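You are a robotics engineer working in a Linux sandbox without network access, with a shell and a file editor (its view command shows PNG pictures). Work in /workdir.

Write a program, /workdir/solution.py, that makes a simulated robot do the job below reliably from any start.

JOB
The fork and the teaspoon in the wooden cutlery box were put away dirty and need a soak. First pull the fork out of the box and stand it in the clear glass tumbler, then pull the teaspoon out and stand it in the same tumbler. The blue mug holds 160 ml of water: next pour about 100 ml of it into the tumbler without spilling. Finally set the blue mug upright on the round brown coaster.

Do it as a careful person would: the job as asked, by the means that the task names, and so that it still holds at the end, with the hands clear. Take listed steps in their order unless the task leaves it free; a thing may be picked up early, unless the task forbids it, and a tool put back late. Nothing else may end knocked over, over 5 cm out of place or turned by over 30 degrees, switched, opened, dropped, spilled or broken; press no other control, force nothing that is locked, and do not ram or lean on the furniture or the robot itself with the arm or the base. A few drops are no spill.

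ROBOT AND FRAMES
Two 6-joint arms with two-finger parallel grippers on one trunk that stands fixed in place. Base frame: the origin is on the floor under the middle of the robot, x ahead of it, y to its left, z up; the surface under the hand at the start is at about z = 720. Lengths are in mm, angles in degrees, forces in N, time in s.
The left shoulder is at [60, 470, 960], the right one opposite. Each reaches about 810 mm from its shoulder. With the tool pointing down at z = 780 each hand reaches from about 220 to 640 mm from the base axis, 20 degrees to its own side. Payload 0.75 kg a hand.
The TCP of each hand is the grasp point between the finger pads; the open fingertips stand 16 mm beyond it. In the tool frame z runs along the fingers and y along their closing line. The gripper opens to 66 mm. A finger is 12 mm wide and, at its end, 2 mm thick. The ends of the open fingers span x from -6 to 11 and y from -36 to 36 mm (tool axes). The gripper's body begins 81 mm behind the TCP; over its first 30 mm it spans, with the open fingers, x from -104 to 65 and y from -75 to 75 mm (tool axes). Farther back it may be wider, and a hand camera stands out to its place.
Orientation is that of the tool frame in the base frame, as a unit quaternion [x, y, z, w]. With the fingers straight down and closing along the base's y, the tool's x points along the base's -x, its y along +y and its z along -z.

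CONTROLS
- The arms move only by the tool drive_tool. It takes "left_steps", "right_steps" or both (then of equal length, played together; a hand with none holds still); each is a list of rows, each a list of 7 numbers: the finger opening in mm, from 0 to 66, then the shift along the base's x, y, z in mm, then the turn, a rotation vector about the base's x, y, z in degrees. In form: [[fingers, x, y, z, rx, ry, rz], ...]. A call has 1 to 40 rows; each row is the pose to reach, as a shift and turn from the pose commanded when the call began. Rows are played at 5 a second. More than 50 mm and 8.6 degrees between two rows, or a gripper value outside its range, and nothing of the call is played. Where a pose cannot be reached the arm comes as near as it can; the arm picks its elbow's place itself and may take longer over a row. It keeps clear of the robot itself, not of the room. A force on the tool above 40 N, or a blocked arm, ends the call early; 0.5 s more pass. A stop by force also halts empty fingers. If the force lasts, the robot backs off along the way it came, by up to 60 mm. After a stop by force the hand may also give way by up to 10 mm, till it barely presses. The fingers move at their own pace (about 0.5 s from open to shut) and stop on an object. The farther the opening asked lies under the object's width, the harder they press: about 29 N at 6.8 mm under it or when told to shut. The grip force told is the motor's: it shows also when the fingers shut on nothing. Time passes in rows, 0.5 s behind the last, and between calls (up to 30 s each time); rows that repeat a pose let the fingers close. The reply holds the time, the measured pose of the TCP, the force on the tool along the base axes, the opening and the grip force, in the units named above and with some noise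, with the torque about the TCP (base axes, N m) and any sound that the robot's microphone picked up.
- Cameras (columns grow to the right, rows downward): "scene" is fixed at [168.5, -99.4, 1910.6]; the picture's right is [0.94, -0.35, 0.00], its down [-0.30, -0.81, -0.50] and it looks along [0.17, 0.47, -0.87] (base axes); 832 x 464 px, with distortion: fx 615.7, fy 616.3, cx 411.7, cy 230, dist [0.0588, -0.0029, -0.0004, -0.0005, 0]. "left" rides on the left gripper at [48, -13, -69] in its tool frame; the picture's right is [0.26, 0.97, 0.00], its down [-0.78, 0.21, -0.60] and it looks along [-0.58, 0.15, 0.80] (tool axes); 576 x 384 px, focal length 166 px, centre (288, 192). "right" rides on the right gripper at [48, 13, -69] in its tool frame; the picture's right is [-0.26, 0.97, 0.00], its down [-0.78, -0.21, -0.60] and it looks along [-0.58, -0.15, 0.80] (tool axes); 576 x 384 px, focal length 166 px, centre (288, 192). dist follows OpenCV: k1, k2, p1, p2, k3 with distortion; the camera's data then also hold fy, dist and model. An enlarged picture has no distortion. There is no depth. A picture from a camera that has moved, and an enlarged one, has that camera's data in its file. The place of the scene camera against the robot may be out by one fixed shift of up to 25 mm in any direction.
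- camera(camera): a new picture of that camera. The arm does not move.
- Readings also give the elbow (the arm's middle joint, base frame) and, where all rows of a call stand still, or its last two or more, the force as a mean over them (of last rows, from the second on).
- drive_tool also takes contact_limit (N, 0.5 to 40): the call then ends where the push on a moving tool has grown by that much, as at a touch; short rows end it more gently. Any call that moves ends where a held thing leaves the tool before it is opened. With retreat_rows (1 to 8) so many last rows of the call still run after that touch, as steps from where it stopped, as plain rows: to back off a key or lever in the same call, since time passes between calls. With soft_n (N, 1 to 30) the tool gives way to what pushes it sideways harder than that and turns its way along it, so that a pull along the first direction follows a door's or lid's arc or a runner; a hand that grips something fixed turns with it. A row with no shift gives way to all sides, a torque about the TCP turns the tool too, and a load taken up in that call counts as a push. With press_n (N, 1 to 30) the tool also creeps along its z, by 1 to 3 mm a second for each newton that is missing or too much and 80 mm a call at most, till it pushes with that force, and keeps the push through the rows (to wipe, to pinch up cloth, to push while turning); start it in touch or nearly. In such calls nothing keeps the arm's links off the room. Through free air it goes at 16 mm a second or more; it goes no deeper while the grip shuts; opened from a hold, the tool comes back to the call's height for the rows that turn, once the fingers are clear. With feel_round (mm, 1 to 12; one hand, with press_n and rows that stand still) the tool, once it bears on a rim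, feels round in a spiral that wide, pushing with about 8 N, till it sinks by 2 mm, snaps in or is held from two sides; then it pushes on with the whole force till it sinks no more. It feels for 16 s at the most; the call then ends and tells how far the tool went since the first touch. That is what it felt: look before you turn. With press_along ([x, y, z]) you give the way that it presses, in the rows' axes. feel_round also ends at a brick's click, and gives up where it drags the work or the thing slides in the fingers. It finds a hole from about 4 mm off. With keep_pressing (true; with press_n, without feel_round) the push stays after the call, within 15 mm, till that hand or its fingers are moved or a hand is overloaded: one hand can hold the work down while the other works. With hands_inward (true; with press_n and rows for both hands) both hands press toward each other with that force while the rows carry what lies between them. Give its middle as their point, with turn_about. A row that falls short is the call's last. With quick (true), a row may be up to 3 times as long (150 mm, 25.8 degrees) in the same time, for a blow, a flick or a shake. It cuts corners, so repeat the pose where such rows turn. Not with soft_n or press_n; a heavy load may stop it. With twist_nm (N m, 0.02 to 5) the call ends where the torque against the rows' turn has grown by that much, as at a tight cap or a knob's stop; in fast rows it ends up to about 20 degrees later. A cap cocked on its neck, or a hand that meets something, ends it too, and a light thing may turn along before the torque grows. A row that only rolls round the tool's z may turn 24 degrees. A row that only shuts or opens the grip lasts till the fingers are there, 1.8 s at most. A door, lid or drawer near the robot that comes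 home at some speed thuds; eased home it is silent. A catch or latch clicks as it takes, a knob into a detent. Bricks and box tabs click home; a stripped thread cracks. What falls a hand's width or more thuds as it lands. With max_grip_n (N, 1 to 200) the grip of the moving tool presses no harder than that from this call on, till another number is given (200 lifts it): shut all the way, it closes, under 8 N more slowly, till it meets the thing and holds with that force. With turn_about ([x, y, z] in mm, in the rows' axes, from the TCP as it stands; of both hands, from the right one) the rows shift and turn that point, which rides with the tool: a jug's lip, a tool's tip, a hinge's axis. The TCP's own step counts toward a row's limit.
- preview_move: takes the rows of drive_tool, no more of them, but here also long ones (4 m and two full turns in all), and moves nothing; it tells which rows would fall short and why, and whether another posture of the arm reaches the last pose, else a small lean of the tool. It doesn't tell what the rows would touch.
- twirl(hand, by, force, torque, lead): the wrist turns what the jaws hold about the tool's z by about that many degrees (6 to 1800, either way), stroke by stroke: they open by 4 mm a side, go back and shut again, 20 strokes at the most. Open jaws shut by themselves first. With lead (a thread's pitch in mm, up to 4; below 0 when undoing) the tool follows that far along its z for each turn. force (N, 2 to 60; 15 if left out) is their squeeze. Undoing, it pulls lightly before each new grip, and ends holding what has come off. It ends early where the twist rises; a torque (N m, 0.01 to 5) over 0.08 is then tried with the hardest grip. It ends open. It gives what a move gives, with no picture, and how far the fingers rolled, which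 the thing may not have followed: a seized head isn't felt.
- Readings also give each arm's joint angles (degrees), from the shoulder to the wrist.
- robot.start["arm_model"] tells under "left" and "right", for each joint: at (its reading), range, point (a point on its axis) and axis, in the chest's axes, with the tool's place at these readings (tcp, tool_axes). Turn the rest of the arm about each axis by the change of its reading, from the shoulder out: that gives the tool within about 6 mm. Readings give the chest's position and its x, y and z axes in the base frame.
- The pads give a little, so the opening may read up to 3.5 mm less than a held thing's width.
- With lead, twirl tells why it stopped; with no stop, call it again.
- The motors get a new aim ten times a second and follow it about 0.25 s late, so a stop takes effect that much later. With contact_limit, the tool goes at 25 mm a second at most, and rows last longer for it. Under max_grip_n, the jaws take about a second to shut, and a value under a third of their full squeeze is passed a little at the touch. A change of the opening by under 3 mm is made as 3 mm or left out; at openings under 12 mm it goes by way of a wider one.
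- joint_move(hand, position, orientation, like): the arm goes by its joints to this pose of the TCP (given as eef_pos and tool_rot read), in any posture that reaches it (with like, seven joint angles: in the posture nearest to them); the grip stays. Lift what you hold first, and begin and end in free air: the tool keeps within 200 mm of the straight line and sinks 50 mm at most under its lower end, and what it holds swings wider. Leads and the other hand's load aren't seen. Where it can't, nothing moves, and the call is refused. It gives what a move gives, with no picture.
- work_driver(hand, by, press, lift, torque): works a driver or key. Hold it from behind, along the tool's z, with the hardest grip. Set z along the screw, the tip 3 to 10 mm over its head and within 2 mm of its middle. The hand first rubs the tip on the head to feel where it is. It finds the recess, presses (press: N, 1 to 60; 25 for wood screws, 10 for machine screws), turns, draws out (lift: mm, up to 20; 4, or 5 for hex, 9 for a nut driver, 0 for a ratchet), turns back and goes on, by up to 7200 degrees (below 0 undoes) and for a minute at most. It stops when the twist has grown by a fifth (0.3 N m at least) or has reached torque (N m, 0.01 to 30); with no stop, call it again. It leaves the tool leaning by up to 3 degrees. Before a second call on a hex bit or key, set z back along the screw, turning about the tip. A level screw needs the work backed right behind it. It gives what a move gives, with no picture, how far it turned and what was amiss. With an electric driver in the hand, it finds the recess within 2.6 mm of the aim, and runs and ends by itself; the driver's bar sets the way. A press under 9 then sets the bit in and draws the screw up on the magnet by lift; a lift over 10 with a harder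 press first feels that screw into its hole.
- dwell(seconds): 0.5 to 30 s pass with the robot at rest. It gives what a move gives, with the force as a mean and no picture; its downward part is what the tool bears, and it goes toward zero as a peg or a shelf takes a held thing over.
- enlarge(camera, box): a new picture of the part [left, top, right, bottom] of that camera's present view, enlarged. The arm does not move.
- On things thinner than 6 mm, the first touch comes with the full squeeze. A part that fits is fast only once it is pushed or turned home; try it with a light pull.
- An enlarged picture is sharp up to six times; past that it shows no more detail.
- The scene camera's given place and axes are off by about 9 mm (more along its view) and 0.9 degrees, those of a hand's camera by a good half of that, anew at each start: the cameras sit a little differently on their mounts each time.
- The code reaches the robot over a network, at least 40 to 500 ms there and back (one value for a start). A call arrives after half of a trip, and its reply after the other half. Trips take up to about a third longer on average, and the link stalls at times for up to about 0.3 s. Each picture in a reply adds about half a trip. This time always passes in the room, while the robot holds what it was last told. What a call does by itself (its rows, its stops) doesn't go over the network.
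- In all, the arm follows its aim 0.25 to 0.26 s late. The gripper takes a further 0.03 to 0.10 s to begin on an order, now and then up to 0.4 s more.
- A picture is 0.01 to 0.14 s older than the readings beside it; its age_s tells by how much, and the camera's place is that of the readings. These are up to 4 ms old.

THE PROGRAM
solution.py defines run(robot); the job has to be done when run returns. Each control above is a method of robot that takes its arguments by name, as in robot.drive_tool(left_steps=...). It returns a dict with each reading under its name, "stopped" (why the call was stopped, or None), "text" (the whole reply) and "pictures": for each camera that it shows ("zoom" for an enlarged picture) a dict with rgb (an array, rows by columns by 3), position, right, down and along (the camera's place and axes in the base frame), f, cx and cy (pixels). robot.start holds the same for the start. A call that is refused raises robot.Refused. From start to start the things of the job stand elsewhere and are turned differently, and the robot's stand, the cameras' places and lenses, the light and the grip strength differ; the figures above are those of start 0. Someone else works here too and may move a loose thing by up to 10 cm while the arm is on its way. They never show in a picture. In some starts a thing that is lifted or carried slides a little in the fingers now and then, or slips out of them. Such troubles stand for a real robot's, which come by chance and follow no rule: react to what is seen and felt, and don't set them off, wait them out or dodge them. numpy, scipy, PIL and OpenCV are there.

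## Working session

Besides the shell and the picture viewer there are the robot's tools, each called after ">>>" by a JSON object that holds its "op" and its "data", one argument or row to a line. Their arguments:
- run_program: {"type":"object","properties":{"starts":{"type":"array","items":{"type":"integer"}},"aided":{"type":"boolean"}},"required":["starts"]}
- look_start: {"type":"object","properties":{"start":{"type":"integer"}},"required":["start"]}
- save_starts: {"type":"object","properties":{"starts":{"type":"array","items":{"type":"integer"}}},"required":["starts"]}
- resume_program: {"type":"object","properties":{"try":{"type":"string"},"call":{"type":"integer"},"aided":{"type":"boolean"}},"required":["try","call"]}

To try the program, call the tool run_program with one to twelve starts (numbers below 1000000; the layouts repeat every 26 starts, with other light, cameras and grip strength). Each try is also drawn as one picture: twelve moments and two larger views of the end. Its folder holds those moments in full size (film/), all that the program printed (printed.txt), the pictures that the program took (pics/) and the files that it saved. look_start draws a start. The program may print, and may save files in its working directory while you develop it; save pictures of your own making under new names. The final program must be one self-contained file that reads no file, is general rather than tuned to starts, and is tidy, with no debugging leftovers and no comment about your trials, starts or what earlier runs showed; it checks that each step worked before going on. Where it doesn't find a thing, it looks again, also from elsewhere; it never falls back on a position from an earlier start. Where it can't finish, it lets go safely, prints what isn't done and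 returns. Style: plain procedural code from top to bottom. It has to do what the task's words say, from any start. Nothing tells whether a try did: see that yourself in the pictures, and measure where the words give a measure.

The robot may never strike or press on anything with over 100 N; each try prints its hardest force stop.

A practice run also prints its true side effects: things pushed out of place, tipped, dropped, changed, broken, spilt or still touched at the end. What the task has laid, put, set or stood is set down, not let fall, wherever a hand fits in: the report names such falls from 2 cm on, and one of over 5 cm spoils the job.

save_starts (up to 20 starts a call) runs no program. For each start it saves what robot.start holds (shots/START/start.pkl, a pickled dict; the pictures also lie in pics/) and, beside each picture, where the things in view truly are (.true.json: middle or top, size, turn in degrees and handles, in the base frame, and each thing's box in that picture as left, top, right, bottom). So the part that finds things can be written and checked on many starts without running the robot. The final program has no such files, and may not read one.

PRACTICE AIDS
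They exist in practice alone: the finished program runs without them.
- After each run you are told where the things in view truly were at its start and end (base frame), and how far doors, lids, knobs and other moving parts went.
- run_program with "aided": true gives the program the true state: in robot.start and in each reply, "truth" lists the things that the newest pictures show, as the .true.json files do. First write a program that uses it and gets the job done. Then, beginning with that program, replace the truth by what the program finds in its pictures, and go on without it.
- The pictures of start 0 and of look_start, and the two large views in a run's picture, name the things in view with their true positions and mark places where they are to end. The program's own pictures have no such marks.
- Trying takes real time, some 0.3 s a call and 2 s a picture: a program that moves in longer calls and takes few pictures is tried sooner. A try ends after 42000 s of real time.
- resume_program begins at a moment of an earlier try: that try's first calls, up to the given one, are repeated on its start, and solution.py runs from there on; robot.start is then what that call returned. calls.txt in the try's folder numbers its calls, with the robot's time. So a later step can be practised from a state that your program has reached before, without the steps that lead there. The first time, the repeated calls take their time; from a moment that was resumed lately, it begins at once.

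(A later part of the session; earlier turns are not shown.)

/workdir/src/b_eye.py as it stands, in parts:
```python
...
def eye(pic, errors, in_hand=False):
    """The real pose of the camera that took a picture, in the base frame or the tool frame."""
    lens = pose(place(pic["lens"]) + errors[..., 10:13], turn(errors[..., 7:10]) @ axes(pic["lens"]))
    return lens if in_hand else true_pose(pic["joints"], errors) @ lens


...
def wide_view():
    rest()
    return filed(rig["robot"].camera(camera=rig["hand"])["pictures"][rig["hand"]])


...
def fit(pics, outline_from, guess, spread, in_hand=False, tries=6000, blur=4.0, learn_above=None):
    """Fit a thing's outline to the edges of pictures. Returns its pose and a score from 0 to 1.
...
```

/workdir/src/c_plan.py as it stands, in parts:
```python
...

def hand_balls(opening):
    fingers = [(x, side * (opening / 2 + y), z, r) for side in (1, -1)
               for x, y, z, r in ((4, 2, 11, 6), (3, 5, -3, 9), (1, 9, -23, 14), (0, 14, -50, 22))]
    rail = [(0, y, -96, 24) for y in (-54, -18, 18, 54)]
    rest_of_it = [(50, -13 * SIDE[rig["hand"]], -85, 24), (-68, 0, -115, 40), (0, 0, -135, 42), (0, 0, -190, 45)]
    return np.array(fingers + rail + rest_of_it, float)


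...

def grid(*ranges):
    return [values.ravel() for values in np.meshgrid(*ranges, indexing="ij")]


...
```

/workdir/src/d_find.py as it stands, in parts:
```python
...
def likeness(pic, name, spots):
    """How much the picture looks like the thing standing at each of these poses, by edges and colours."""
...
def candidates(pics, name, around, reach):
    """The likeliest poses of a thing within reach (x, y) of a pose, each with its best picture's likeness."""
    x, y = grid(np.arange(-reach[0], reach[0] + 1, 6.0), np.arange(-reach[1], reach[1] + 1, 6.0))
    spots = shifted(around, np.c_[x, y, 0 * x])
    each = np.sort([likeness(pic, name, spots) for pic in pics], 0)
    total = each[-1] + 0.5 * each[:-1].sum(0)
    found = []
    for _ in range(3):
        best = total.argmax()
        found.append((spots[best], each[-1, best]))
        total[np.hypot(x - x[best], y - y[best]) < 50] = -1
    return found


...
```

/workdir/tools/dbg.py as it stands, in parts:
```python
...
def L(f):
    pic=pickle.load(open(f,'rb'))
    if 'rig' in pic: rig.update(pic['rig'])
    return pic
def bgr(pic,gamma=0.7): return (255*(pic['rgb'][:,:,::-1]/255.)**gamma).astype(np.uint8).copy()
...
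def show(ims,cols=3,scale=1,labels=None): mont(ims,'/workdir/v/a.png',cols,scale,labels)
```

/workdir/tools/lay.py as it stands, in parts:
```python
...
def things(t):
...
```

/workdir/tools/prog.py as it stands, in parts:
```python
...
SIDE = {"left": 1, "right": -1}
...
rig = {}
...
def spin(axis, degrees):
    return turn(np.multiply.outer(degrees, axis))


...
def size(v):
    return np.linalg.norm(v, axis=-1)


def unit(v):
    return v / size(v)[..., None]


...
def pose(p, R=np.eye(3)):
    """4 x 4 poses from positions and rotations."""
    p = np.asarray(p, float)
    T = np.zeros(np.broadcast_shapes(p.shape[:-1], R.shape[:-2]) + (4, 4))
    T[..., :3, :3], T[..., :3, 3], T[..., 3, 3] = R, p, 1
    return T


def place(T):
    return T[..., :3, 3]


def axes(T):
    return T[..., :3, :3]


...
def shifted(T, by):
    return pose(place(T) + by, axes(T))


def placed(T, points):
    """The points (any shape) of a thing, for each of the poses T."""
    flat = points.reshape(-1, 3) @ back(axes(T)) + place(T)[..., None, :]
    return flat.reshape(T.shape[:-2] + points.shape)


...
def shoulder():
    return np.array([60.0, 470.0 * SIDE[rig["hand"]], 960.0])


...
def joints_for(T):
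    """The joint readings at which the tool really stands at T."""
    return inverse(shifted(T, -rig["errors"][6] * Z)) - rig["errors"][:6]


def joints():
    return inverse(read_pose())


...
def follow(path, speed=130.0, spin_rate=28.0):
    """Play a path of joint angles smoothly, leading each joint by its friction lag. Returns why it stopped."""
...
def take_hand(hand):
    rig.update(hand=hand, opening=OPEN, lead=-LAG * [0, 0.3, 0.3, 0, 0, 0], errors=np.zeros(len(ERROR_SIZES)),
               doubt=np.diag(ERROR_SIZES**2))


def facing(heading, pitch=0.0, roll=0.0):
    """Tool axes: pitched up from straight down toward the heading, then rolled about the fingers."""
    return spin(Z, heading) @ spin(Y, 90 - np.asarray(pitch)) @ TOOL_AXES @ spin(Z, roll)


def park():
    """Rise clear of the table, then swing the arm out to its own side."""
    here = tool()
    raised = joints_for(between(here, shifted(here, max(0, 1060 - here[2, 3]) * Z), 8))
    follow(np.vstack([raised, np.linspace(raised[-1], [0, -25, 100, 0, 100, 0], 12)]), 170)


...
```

```bash
cd /workdir && for f in tools/build.py tools/rec.py tools/dbg.py tools/lay.py tools/common.py tools/mont.py tools/show.py v/t7.py v/t6.py; do echo "### $f"; cat $f; done; ls v runs runs/015_start0 runs/015_start5
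```

```text
### tools/build.py
"build.py [extra.py] -> prog.py (all src parts) and a dev solution.py that records a tape"
import glob,sys
src=''.join(open(f).read() for f in sorted(glob.glob('/workdir/src/[a-z]_*.py')))
open('/workdir/tools/prog.py','w').write(src)
if len(sys.argv)>1 and sys.argv[1]=='final': open('/workdir/solution.py','w').write(src)
elif len(sys.argv)>1:
    open('/workdir/solution.py','w').write(src+'\n\nimport sys,pickle; sys.path.insert(0,"/workdir/tools")\nfrom rec import *\nfrom lay import things\n'+open(sys.argv[1]).read())
### tools/rec.py
"dev wrapper: records every call and reply; replays them offline"
import pickle, types, numpy as np, time
np.set_printoptions(precision=1,suppress=True,linewidth=200)
def notes(r): return [l for l in r.get('text','').split('\n') if l and not l.startswith(('left_','right_','chest','time','left joints','right joints','picture','Picture'))]
class Rec:
    def __init__(s,robot):
        s.robot=robot; s.start=robot.start; s.Refused=robot.Refused; s.f=open('tape.pkl','wb'); pickle.dump(robot.start,s.f); s.n=0
    def __getattr__(s,name):
        def call(**kw):
            try: r=getattr(s.robot,name)(**kw)
            except s.Refused as e:
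                pickle.dump((name,kw,str(e)),s.f); s.f.flush(); raise
            s.n+=1; pickle.dump((name,kw,r),s.f); s.f.flush()
            if name=='drive_tool' and notes(r): print('   [%d t=%.0f]'%(s.n,r['time_s']),notes(r))
            return r
        return call
def tape(d):
    f=open(d+'/tape.pkl','rb'); out=[]
    while True:
        try: out.append(pickle.load(f))
        except Exception: return out
class Play:
    class Refused(Exception): pass
    def __init__(s,d):
        s.t=tape(d); s.start=s.t[0]; s.n=0
    def __getattr__(s,name):
        def call(**kw):
            s.n+=1; n,k,r=s.t[s.n]
            if n!=name: raise SystemExit('diverged at %d: %s vs %s'%(s.n,name,n))
            if isinstance(r,str): raise s.Refused(r)
            return r
        return call
### tools/dbg.py
import sys,pickle,glob
sys.path.insert(0,'/workdir/tools')
from prog import *
import prog
from mont import mont
from rec import tape,Play
from lay import layout
np.set_printoptions(precision=1,suppress=True,linewidth=200)
def L(f):
    pic=pickle.load(open(f,'rb'))
    if 'rig' in pic: rig.update(pic['rig'])
    return pic
def bgr(pic,gamma=0.7): return (255*(pic['rgb'][:,:,::-1]/255.)**gamma).astype(np.uint8).copy()
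def draw(pic,T,outline,in_hand=False,im=None,col=(0,255,0),k=1):
    if im is None:
        im=bgr(pic); im=cv2.resize(im,None,fx=k,fy=k,interpolation=cv2.INTER_CUBIC)
    if callable(outline): outline=outline(place(undo(T)@eye(pic,rig['errors'],in_hand)))
    for a,b in (project(pic,placed(T,outline),in_hand)+.5)*k-.5:
        m=(a+b)/2; a=m+(a-m)*0.35; b=m+(b-m)*.35
        if np.abs(m).max()<5000: cv2.line(im,tuple((a*16).astype(int)),tuple((b*16).astype(int)),col,1,cv2.LINE_AA,4)
    return im
def show(ims,cols=3,scale=1,labels=None): mont(ims,'/workdir/v/a.png',cols,scale,labels)
### tools/lay.py
import sys; sys.path.insert(0,'/workdir/tools')
from common import *
def layout(s):
    t=json.load(open(f'/workdir/shots/{s}/pics/000_scene.true.json'))['things']
    for c in('left','right'):
        t+=[x for x in json.load(open(f'/workdir/shots/{s}/pics/000_{c}.true.json'))['things'] if not any(x['name']==y['name'] and x['centre']==y['centre'] for y in t)]
    return things(t)
def things(t):
    L={}
    for x in sorted(t,key=lambda x:-x['centre'][1]):
        n=x['name']; c=np.array(x['centre'][:2])
        if n=='mug':
            if 'mug' in L: L['white']=L['mug']
            d=np.array([np.cos(np.radians(x['yaw'])),np.sin(np.radians(x['yaw']))]); L['mug']=(*(c-19*d),x['yaw'])
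        elif n=='kettle lid': d=c-x['pivot'][:2]; L['kettle']=(*c,np.degrees(np.arctan2(-d[1],-d[0])))
        elif n not in('lid','kettle','sugar bowl lid'): L[n]=(*c,x.get('yaw',0))
    return L
if __name__=='__main__':
    d,t=load(7); print(set(x['name'] for s in starts() for x in load(s)[1]))
    for s in range(26):
        if s in(13,23): continue
        L=layout(s); print(s,' '.join('%s(%d,%d%s)'%(k[:4],*L[k][:2],',%d'%L[k][2] if k in('mug','kettle','white') else '') for k in('fork','tumbler','mug','coaster','kettle','coffee jar','white','sugar bowl','water bottle') if k in L))
### tools/common.py
import json,pickle,os
import numpy as np
from scipy.spatial.transform import Rotation as Rot
def load(s):
    d=pickle.load(open(f'/workdir/shots/{s}/start.pkl','rb'))
    t=json.load(open(f'/workdir/shots/{s}/pics/000_scene.true.json'))['things']
    return d,t
def starts():
    return sorted(int(x) for x in os.listdir('/workdir/shots') if os.path.exists(f'/workdir/shots/{x}/start.pkl'))
### tools/mont.py
import sys, cv2, numpy as np
def mont(files, out, cols, scale=1.0, labels=None):
    ims=[]
    for i,f in enumerate(files):
        im=cv2.imread(f) if isinstance(f,str) else f
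        im=cv2.resize(im,None,fx=scale,fy=scale,interpolation=cv2.INTER_AREA if scale<1 else cv2.INTER_CUBIC)
        cv2.putText(im,(labels[i] if labels else (f[-34:] if isinstance(f,str) else str(i))),(3,14),0,0.45,(0,255,255),1)
        ims.append(im)
    h=max(i.shape[0] for i in ims); w=max(i.shape[1] for i in ims)
    rows=(len(ims)+cols-1)//cols
    M=np.zeros((rows*h,cols*w,3),np.uint8)
    for k,im in enumerate(ims):
        M[k//cols*h:k//cols*h+im.shape[0],k%cols*w:k%cols*w+im.shape[1]]=im
    cv2.imwrite(out,M)
if __name__=='__main__':
    mont(sys.argv[4:],sys.argv[1],int(sys.argv[2]),float(sys.argv[3]))
### tools/show.py
import sys,pickle,cv2
sys.path.insert(0,'/workdir/tools')
from mont import mont
fs=sys.argv[3:]
mont([pickle.load(open(f,'rb'))['rgb'][:,:,::-1].copy() for f in fs],'/workdir/v/a.png',int(sys.argv[1]),float(sys.argv[2]),[f.split('/')[-1] for f in fs])
### v/t7.py
import sys,time; sys.path.insert(0,'tools')
from dbg import *
from common import load,starts
# coarse search on the hand pictures of the saved starts (uncalibrated), and on the survey pictures
for s in (0,5):
    pics=[L(f) for f in sorted(glob.glob(f'runs/015_start{s}/*_radial.pkl'))]; p=L(sorted(glob.glob(f'runs/015_start{s}/*_mug.pkl'))[0])
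    W,d=pickle.load(open(f'runs/015_start{s}/truth.pkl','rb')); W['box']=np.add(W['fork'][:2],[24,-23]); W['jar']=W['coffee jar']
    mid=pose([430,450 if s==0 else -150,720]); E=rig['errors']
    for name in ('box','tumbler','mug','coaster','kettle','jar'):
        rig['errors']=pics[0]['rig']['errors'] if name=='box' else E
        t=time.time(); c=candidates(pics,name,mid,(270,450))
        print(s,name,[((place(T)[:2]-W[name][:2]-d).round(),round(float(v),2)) for T,v in c],'%.1fs'%(time.time()-t))
    ims=[]
    for f in sorted(glob.glob(f'runs/015_start{s}/*_mug.pkl')):
        p=L(f); T,sc=fit([marked_blue(p)],mug_outline,pose([*p['at'][:2],720]),[8,8,1,.15,.15,.01]); print(place(T),sc,handle_bearing(p,T),W['mug'][2])
### v/t6.py
import sys,time; sys.path.insert(0,'tools')
from dbg import *
def setup(s):
    W=layout(s); take_hand('left' if s==0 else 'right'); world.clear()
    P=lambda n,yaw=0:pose([*W[n][:2],720],spin(Z,yaw))
    f=P('fork',W['teaspoon'][2]+91); world['box']=world['wall']=f@pose([24,-23,0]); world['table']=pose([0,0,720])
    for n in('tumbler','coaster','kettle'):
        if n in W: world[n]=P(n)
    if 'coffee jar' in W: world['jar']=P('coffee jar')
    world['mug']=P('mug',W['mug'][2])
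    for n in PROFILES: world[n]=world['box']@pose(IN_BOX[n])
if __name__=='__main__':
  for s in range(26):
    if s in(13,23): continue
    setup(s); t=time.time(); out='%2d'%s
    for n in PROFILES:
        hold,free=plan_mug()
        if hold is None: out+=' NOMUG'
        m,flat,wi,wo=cutlery_grasps(n); top=np.argsort(-m)[:24]
        sm,paths=stand_merits(n,flat[top],free); tot=m[top][:,None]+sm; i,j=np.unravel_index(tot.argmax(),tot.shape)
        a=axes(wi[top[i],-1])[:,2]
        out+=' | %s g%3.0f s%3.0f hd%4.0f pit%3.0f roll%d lean%4d/%d'%(n[:4],m[top[i]],sm[i,j],bearing(a),np.degrees(np.arccos(-a[2])),(top[i]//4)%7-3,j//3*15,j%3)
        world[n]=paths[i,j,-1]@undo(flat[top[i]])
    hold,free=plan_mug()
    if hold is None: print(out,'NOMUG'); continue
    pm,hd,pp=pour_merits(hold[None]); g=world['mug']@hold
    out+=' | mug g%3.0f sl%3.0f pour%3.0f hd%4d set%3.0f'%(rate(between(shifted(g,120*Z),g,4)[None],44,arm_ignores=['mug'])[0],np.degrees(np.arccos(-hold[2,2])),pm.max(),hd[pm.argmax()],setting_merits(hold[None])[0].max())
    print(out,joints_for(pp[0,pm.argmax(),-1]).round(),'%.1fs'%(time.time()-t))
runs:
003_start9
004_start9
005_start9
006_start3
006_start9
007_start9
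008_start9
009_start9
010_start9
011_start0
011_start14
011_start20
011_start3
011_start7
012_start3
012_start9
013_start3
014_start11
014_start3
015_start0
015_start5

runs/015_start0:
01_park.pkl
02_radial.pkl
03_radial.pkl
04_radial.pkl
05_tangent.pkl
06_tangent.pkl
07_tangent.pkl
08_box.pkl
09_box.pkl
10_box.pkl
11_box.pkl
12_coasterwide.pkl
13_coaster.pkl
14_coaster.pkl
15_coaster.pkl
16_tumblerwide.pkl
17_tumbler.pkl
18_tumbler.pkl
19_tumbler.pkl
20_mugwide.pkl
21_mug.pkl
22_mug.pkl
23_mug.pkl
calls.txt
film
film.png
pics
printed.txt
solution.py
tape.pkl
truth.pkl

runs/015_start5:
01_park.pkl
02_radial.pkl
03_radial.pkl
04_radial.pkl
05_tangent.pkl
06_tangent.pkl
07_tangent.pkl
08_box.pkl
09_box.pkl
10_box.pkl
11_box.pkl
12_coasterwide.pkl
13_coaster.pkl
14_coaster.pkl
15_coaster.pkl
16_tumblerwide.pkl
17_tumbler.pkl
18_tumbler.pkl
19_tumbler.pkl
20_mugwide.pkl
21_mug.pkl
22_mug.pkl
23_mug.pkl
calls.txt
film
film.png
pics
printed.txt
solution.py
tape.pkl
truth.pkl

v:
a.png
b.png
c.png
e1.txt
e2.txt
err0.pkl
err14.pkl
err20.pkl
err3.pkl
err7.pkl
exp1.py
exp2.py
t1.py
t2.py
t3.py
t4.py
t5.py
t6.py
t7.py
```

View /workdir/start0/pics/000_scene.png

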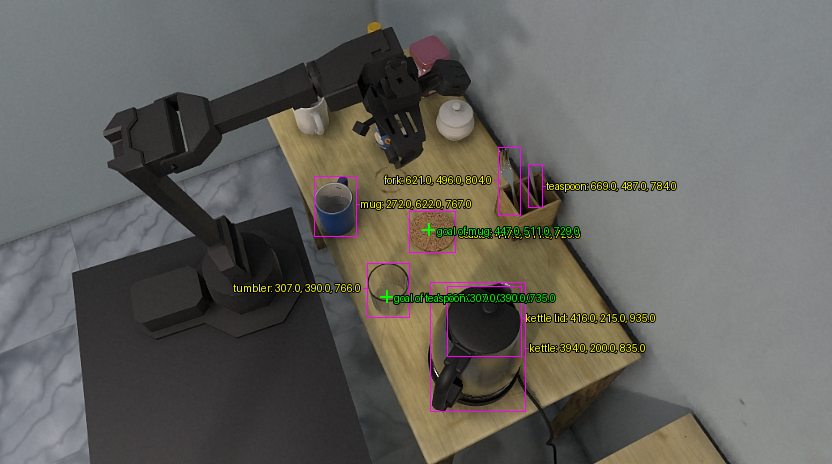

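```bash
cd /workdir && sed -i "s/W\['jar'\]=W\['coffee jar'\]/W['jar']=W.get('coffee jar',(448,777))/" v/t7.py && python3 tools/build.py && python3 v/t7.py; cat v/exp2.py; python3 tools/lay.py
```

```text
0 box [(array([-14., -16.]), 0.49), (array([-68., -16.]), 0.3), (array([-350.,   44.]), 0.26)] 0.6s
0 tumbler [(array([-6., -5.]), 1.07), (array([270.,  79.]), 0.52), (array([258., 247.]), 0.45)] 0.2s
0 mug [(array([262., 271.]), 0.4), (array([184., 157.]), 0.34), (array([148.,  97.]), 0.27)] 0.3s
0 coaster [(array([-2.,  0.]), 0.84), (array([190., -48.]), 0.21), (array([ 244., -354.]), 0.22)] 0.3s
0 kettle [(array([-7.,  2.]), 0.51), (array([  29., -202.]), 0.37), (array([-187.,  464.]), 0.34)] 0.2s
0 jar [(array([-9., -2.]), 0.82), (array([-21., -56.]), 0.08), (array([ -45., -158.]), 0.03)] 0.2s
[260.  607.8 721.7] 0.56139654 57.0 57.0
[261.3 609.1 721.2] 0.39384505 183.0 57.0
[263.8 610.7 721.7] 0.59289604 57.0 57.0
5 box [(array([18., 16.]), 0.54), (array([-252.,   58.]), 0.28), (array([-270.,  -14.]), 0.23)] 0.6s
5 tumbler [(array([-7.,  1.]), 1.03), (array([245.,  43.]), 0.51), (array([ 89., -89.]), 0.46)] 0.2s
5 mug [(array([-5., -5.]), 0.93), (array([265., 127.]), 0.22), (array([-71., -47.]), 0.22)] 0.2s
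5 coaster [(array([-3., -4.]), 0.88), (array([ 285., -574.]), 0.16), (array([ 267., -388.]), 0.17)] 0.2s
5 kettle [(array([-4., -0.]), 0.8), (array([266.,  90.]), 0.43), (array([-232.,  546.]), 0.37)] 0.2s
5 jar [(array([ -26., -607.]), 0.72), (array([-164., -805.]), 0.48), (array([-170., -751.]), 0.03)] 0.2s
[260.4 139.5 723.2] 0.2765379 195.0 -164.0
[260.7 139.7 723.7] 0.44741014 195.0 -164.0
[260.5 139.8 723.6] 0.43361753 195.0 -164.0
N=[0]
def keep(pic,tag,**kw):
    N[0]+=1; d={k:v for k,v in pic.items() if isinstance(k,str) and k not in('tones','edges')}
    pickle.dump(dict(d,rig={k:rig[k] for k in('hand','errors','doubt','lens')},**kw),open('%02d_%s.pkl'%(N[0],tag),'wb')); return pic
def goto(T):
    st=follow(np.linspace(joints(),joints_for(T),14)[1:]); e=place(tool())-place(T)
    if st or size(e)>8: print('goto',st,e,joints_for(T))
def looking(target,dist,az,el,roll=0):
    "camera at dist from target, looking along heading az, el from straight down; target in the free part of the view"
    ray=unit(np.array([-0.13,-0.03*SIDE[rig['hand']]*-1,1])); R=facing(az,el-7.4,roll)
    return pose(target-dist*R@ray-R@place(rig['lens']),R)
def run(robot):
    robot=Rec(robot); rig.update(robot=robot,readings=robot.start)
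    take_hand('left'); park(); take_hand('right'); park()
    W=things(robot.camera(camera='scene')['truth'])
    hand='left' if W['mug'][1]>300 else 'right'; take_hand(hand); sd=SIDE[hand]
    pic=wide_view(); rig['lens']=pic['lens']; keep(pic,'park')
    pic=close_view(placed(tool(),finger_outline(None))*1.0+0) if 0 else pic
    print('fingers',fit([pic],finger_outline,np.eye(4),[.3,.3,.3,.1,.1,.1],True,learn_above=.5)[1],rig['errors'])
    for q1 in ((5,30,55) if hand=='right' else (-25,0,25)):
        T=pose(shoulder()*[1,1,0]+spin(Z,q1)@[350,0,1080],facing(q1,0)); goto(T); keep(wide_view(),'radial')
    for q1 in ((50,25,0) if hand=='right' else (25,0,-25)):
        T=pose(shoulder()*[1,1,0]+spin(Z,q1)@[430,0,1060],facing(q1-sd*75,5)); goto(T); keep(wide_view(),'tangent')
    f,s=np.array(W['fork'][:2]),np.array(W['teaspoon'][:2])
    box=pose([*((f+s)/2+[0,-16]),720],spin(Z,W['teaspoon'][2]+91)); corners=np.array([(x,y,z) for x in(-65,65) for y in(-55,95) for z in (0,150)],float)
    q1=bearing(place(box)-shoulder())
    for az,el,roll in ((q1,35,0),(q1-30,45,-70),(q1+25,45,70),(q1,55,-20),(q1-10,25,100)):
        T=looking(place(box)+70*Z,340,az,el,roll); q=joints_for(T)
        if (q<LOWEST).any() or (q>HIGHEST).any(): print('skip',q); continue
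        goto(T); pic=keep(close_view(placed(box,corners)),'box')
        box,sc=fit([pic],box_outline,pose([*place(box)[:2],720],spin(Z,bearing(box[:,0]))),[12,12,.5,.15,.15,3],tries=12000,learn_above=.45)
        print('box %.2f'%sc,place(box),turn_vector(axes(box)),rig['errors'][:7],np.sqrt(np.diag(rig['doubt']))[:7])
    d=place(box)[:2]-((f+s)/2+[0,-16])
    for name,z in (('coaster',726),('tumbler',770),('mug',780)):
        c=np.array([*(W[name][:2]+d),z]); q1=bearing(c-shoulder())
        for dist,el in ((330,20),(240,30),(240,10)):
            for el in (el,el+10,el+20,el+30):
                T=looking(c,dist+(60 if name=='coaster' else 0),q1,el); q=joints_for(T)
                if (q>LOWEST).all() and (q<HIGHEST).all(): break
            goto(T)
            if dist==330: keep(wide_view(),name+'wide',at=c)
            keep(close_view(c+np.array([(x,y,z) for x in(-60,60) for y in(-60,60) for z in (-50,45)])),name,at=c)
    pickle.dump((W,d),open('truth.pkl','wb'))
{'tea tin', 'fork', 'sugar bowl', 'kettle base', 'kettle', 'coffee jar', 'tumbler', 'large picture frame', 'kettle switch', 'silver pickup picture', 'teaspoon', 'purple brochure page', 'mug', 'grey frame glass', 'kettle lid', 'cutlery box', 'water bottle', 'sugar bowl lid', 'spotted backing board', 'coaster', 'lid', 'black pickup picture'}
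0 fork(621,496) tumb(307,390) mug(261,606,57) coas(447,511) kett(416,215,-145)
1 fork(577,-63) tumb(265,-172) mug(312,123,-154) coas(451,-13) kett(346,-415,-150) coff(432,234) whit(282,365,-90) suga(577,193) wate(462,374)
2 fork(588,-307) tumb(276,-310) mug(349,-91,-180) coas(459,-224) kett(339,-493,-156) coff(470,2) whit(332,145,-95) suga(611,-52) wate(513,138)
3 fork(623,-145) tumb(276,-129) mug(352,106,-93) coas(416,-98) kett(390,-317,-151) coff(481,153) whit(333,286,-91) suga(626,111) wate(513,293)
4 fork(584,-274) tumb(260,-237) mug(252,7,-73) coas(425,-271) kett(336,-489,-154) whit(323,174,-95) wate(503,170)
5 fork(602,-111) tumb(303,-107) mug(276,132,-164) coas(413,-36) kett(396,-364,-144) coff(427,169) whit(265,283,-84) wate(443,311)
6 fork(565,-181) tumb(332,-227) mug(283,-66,100) coas(400,-64) kett(357,-411,-144) coff(390,99) whit(227,213,-84) wate(405,241)
7 fork(609,-193) tumb(295,-243) mug(303,19,111) coas(485,-207) kett(398,-456,-146) coff(441,91) whit(281,210,-86) suga(589,63) wate(460,233)
8 fork(572,-134) tumb(451,-161) mug(268,11,-66) coas(429,-10) kett(311,-450,-153) coff(454,174) whit(316,318,-95) suga(594,121) wate(496,311)
9 fork(569,-257) tumb(241,-202) mug(241,-6,-87) coas(405,-92) kett(325,-455,-153) coff(443,48) whit(302,188,-94) suga(585,-1) wate(482,186)
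10 fork(607,-203) tumb(317,-188) mug(320,10,105) coas(493,-166) kett(402,-451,-144) coff(431,76) whit(267,190,-84) suga(579,52) wate(445,219)
11 fork(525,-279) tumb(216,-238) mug(262,-13,-125) coas(406,-230) kett(478,-728,63) whit(276,177,-96) wate(457,167)
12 fork(586,-267) tumb(328,-230) mug(270,-37,-98) coas(430,-89) kett(352,-411,-151) coff(448,33) whit(301,166,-91) suga(592,-11) wate(481,172)
14 fork(584,-160) tumb(326,-133) mug(249,95,-111) coas(472,-159) kett(361,-400,-149) coff(428,132) whit(273,257,-88) suga(574,97) wate(453,273)
15 fork(592,-247) tumb(265,-221) mug(251,-58,-96) coas(403,-97) kett(379,-431,-144) coff(417,33) whit(255,148,-84) suga(565,8) wate(433,176)
16 fork(582,-214) tumb(270,-119) mug(260,18,21) coas(428,-67) kett(358,-427,-149) coff(428,78) whit(274,204,-88) suga(575,42) wate(455,219)
17 fork(586,-173) tumb(234,-227) mug(301,47,-177) coas(459,-63) kett(350,-432,-152) coff(448,126) whit(301,260,-91) wate(481,265)
18 fork(569,-249) tumb(223,-219) mug(291,-26,-20) coas(440,-241) kett(329,-429,-153) coff(438,54) whit(294,192,-93) suga(581,7) wate(475,192)
19 fork(563,-269) tumb(272,-227) mug(229,-52,-15) coas(440,-171) kett(317,-430,-154) coff(443,39) whit(304,181,-95) suga(584,-13) wate(485,176)
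20 fork(589,-177) tumb(414,-244) mug(271,-7,-74) coas(447,-37) kett(349,-439,-152) coff(454,124) whit(308,260,-92) suga(598,79) wate(489,263)
21 fork(588,-177) tumb(239,-173) mug(264,42,112) coas(455,-148) kett(377,-379,-144) coff(412,103) whit(249,217,-84) wate(427,246)
22 fork(608,-230) tumb(323,-204) mug(277,36,-78) coas(489,-240) kett(378,-416,-150) coff(462,66) whit(311,197,-90) suga(607,27) wate(491,206)
24 fork(609,-156) tumb(339,-121) mug(267,132,-86) coas(479,24) coff(463,140) whit(313,272,-90) suga(608,100) wate(494,280)
25 fork(571,-155) tumb(432,-152) mug(318,-92,105) coas(430,-45) kett(352,-396,-148) coff(411,134) whit(255,257,-87) suga(558,101) wate(435,275)
```

```bash
cd /workdir && python3 tools/show.py 3 0.8 runs/015_start5/0[1-7]*.pkl runs/015_start5/08*.pkl runs/015_start5/21*.pkl
```

```text
(no output)
```

View /workdir/v/a.png

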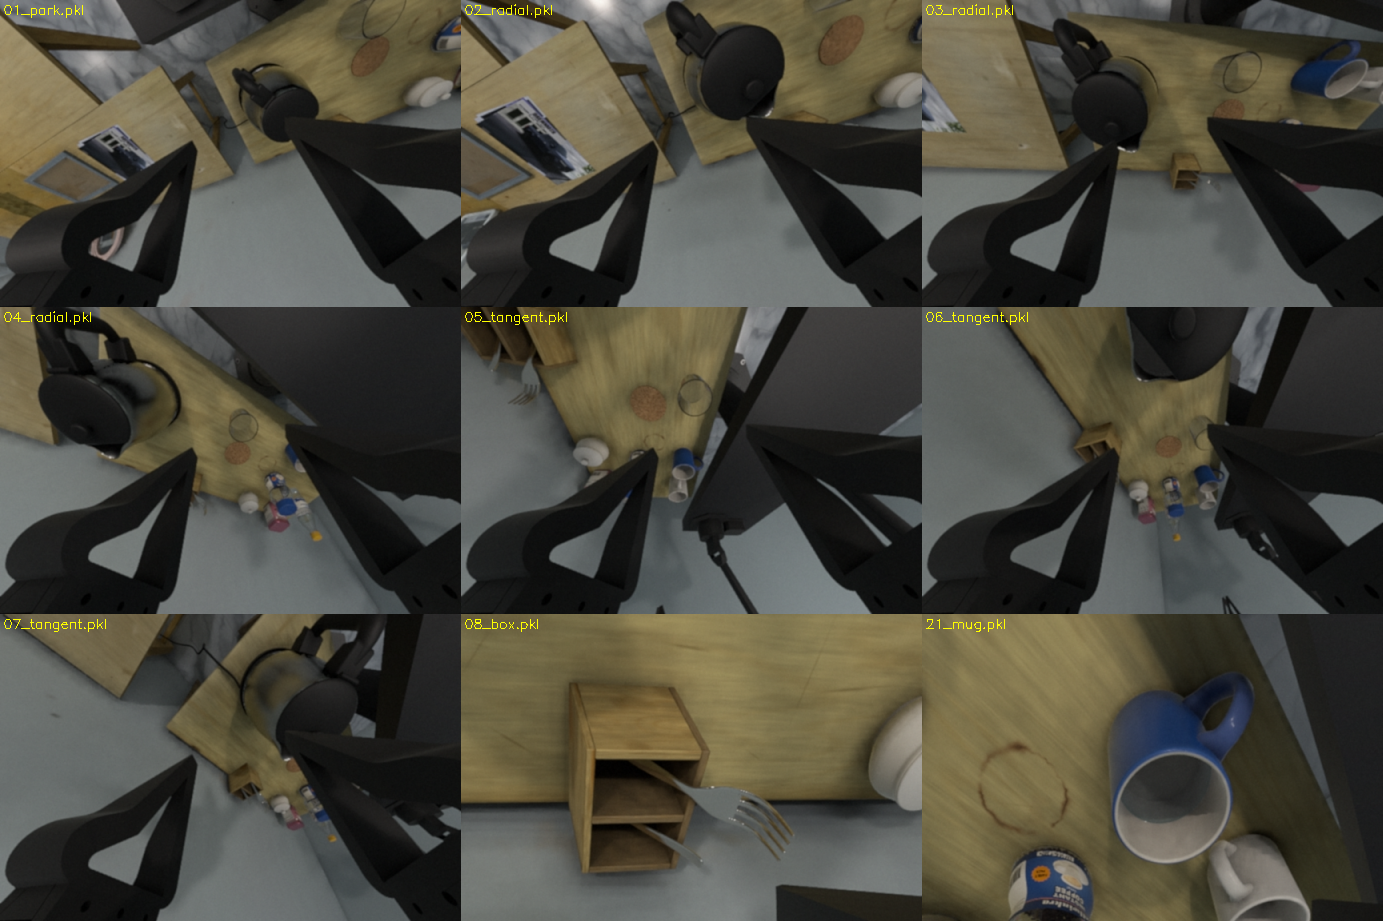

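```bash
cd /workdir && python3 - <<'E'
import re
p='src/c_plan.py'; s=open(p).read()
s=s.replace('''def grid(*ranges):''','''def unhidden(points, balls):
    """Which points, given in the tool frame, lie in the hand camera's picture and behind none of the balls."""
    lens = eye(rig, rig["errors"], True)
    rays, middles = points - place(lens), balls[:, :3] - place(lens)
    x, y, z = np.moveaxis(rays @ axes(lens), -1, 0)
    along = unit(rays) @ middles.T
    nearest = np.clip(along, 0, size(rays)[..., None])
    missed = (middles**2).sum(1) - 2 * nearest * along + nearest**2 > balls[:, 3]**2
    return (np.abs(x) < 1.6 * z) & (np.abs(y) < 1.1 * z) & missed.all(-1)


def grid(*ranges):''')
s=s.replace('''def hand_balls(opening):
    fingers = [(x, side * (opening / 2 + y), z, r) for side in (1, -1)
               for x, y, z, r in ((4, 2, 11, 6), (3, 5, -3, 9), (1, 9, -23, 14), (0, 14, -50, 22))]
    rail = [(0, y, -96, 24) for y in (-54, -18, 18, 54)]
    rest_of_it = [(50, -13 * SIDE[rig["hand"]], -85, 24), (-68, 0, -115, 40), (0, 0, -135, 42), (0, 0, -190, 45)]
    return np.array(fingers + rail + rest_of_it, float)
''','''def finger_balls(opening):
    return np.array([(x, side * (opening / 2 + y), z, r) for side in (1, -1) for x, y, z, r in
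                     ((4, 2, 11, 6), (4, 5, 0, 8), (3, 8, -14, 11), (2, 11, -30, 15), (0, 14, -52, 22))], float)


def hand_balls(opening):
    rail = [(0, y, -96, 24) for y in (-54, -18, 18, 54)]
    rest_of_it = [(50, -13 * SIDE[rig["hand"]], -85, 24), (-68, 0, -115, 40), (0, 0, -135, 42), (0, 0, -190, 45)]
    return np.vstack([finger_balls(opening), rail, rest_of_it])
''')
open(p,'w').write(s)
E
python3 tools/build.py; ls runs/012_start3 runs/013_start3 runs/014_start3
cat > v/t8.py <<'E'
import sys; sys.path.insert(0,'tools')
from dbg import *
p=L('runs/015_start5/12_coasterwide.pkl')
ims=[]
for op in (66,):
    im=bgr(p); u,v=np.meshgrid(np.arange(0,576,6),np.arange(0,384,6))
    pts=placed(eye(p,rig['errors'],True),np.dstack([(u-288)/p['f'],(v-192)/p['f'],np.ones(u.shape)])*300)
    ok=unhidden(pts,finger_balls(op))
    for a,b in zip(u[~ok],v[~ok]): cv2.circle(im,(int(a),int(b)),1,(0,0,255),-1)
    ims.append(im)
for f in sorted(glob.glob('runs/014_start3/pics/*right*.png'))[-3:]: ims.append(cv2.imread(f))
show(ims,2,1.2)
E
python3 v/t8.py
```

```text
runs/012_start3:
calls.txt
film
film.png
pics
printed.txt
solution.py

runs/013_start3:
calls.txt
film
film.png
pics
printed.txt
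solution.py
tape.pkl

runs/014_start3:
calls.txt
film
film.png
log.pkl
pics
printed.txt
solution.py
tape.pkl
```

View /workdir/v/a.png

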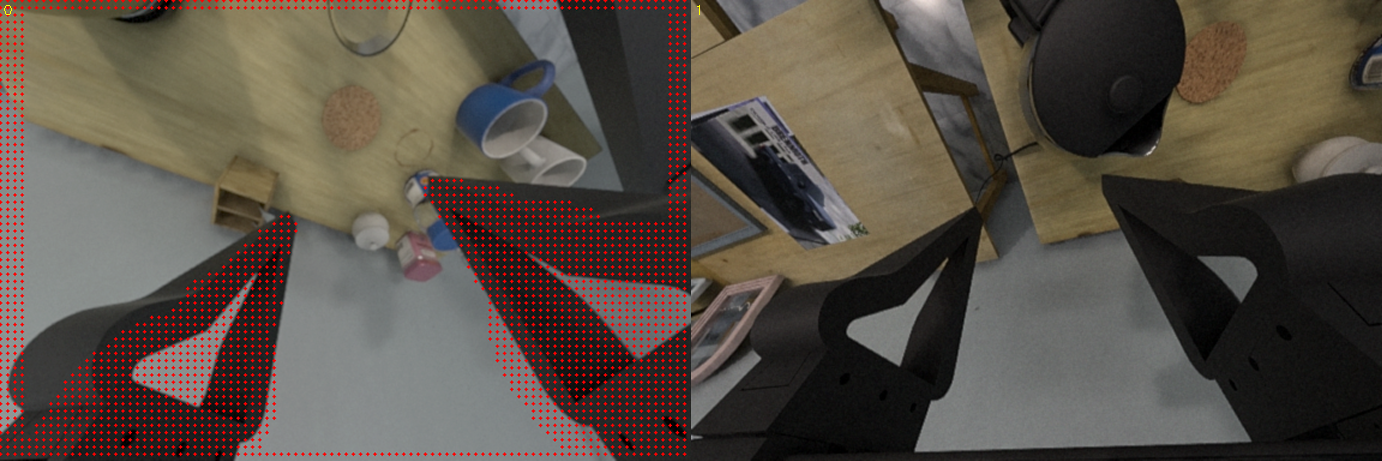

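```bash
cd /workdir && python3 - <<'E'
p='src/c_plan.py'; s=open(p).read()
s=s.replace("((4, 2, 11, 6), (4, 5, 0, 8), (3, 8, -14, 11), (2, 11, -30, 15), (0, 14, -52, 22))","((4, 2, 11, 6), (4, 5, 0, 8), (4, 9, -14, 12), (4, 16, -30, 17), (4, 23, -52, 25))")
open(p,'w').write(s)
p='src/d_find.py'; s=open(p).read()
s=s.replace('''    """The likeliest poses of a thing within reach (x, y) of a pose, each with its best picture's likeness."""
    x, y = grid(np.arange(-reach[0], reach[0] + 1, 6.0), np.arange(-reach[1], reach[1] + 1, 6.0))
    spots = shifted(around, np.c_[x, y, 0 * x])
    each = np.sort([likeness(pic, name, spots) for pic in pics], 0)
    total = each[-1] + 0.5 * each[:-1].sum(0)
    found = []
    for _ in range(3):
        best = total.argmax()
        found.append((spots[best], each[-1, best]))
''','''    """The three likeliest poses of a thing within reach (x, y) of a pose, each with its likeness."""
    x, y = grid(np.arange(-reach[0], reach[0] + 1, 6.0), np.arange(-reach[1], reach[1] + 1, 6.0))
    spots = shifted(around, np.c_[x, y, 0 * x])
    each = np.sort([likeness(pic, name, spots) for pic in pics], 0)
    total = each[-3:].mean(0)
    found = []
    for _ in range(3):
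        best = total.argmax()
        found.append((spots[best], total[best]))
''')
open(p,'w').write(s)
E
cat > v/exp3.py <<'E'
N=[0]
def keep(pic,tag,**kw):
    N[0]+=1; d={k:v for k,v in pic.items() if isinstance(k,str) and k not in('tones','edges')}
    pickle.dump(dict(d,rig={k:rig[k] for k in('hand','errors','doubt','lens')},**kw),open('%02d_%s.pkl'%(N[0],tag),'wb')); return pic
def run(robot):
    rig.update(robot=robot,readings=robot.start)
    take_hand('left'); park(); take_hand('right'); park()
    r=robot.camera(camera='scene'); W=things(r['truth']); pickle.dump((W,r['pictures']['scene']),open('truth.pkl','wb'))
    for hand in (('right','left') if W['mug'][1]>300 else ('right',)):
        take_hand(hand); sd=SIDE[hand]
        pic=wide_view(); rig['lens']=pic['lens']
        print('fingers %.2f'%fit([pic],finger_outline,np.eye(4),[.3,.3,.3,.1,.1,.1],True,learn_above=.5)[1])
        for inward,pitch in ((-25,0),(-10,24),(5,0),(20,24),(35,0),(50,24),(65,10)):
            q1=-sd*inward; T=pose(shoulder()*[1,1,0]+spin(Z,q1)@[340,0,1090],facing(q1,pitch))
            st=follow(np.linspace(joints(),joints_for(T),8)[1:],170); keep(wide_view(),hand)
            if st: print(st)
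        park()
E
python3 tools/build.py v/exp3.py
```

```text
(no output)
```

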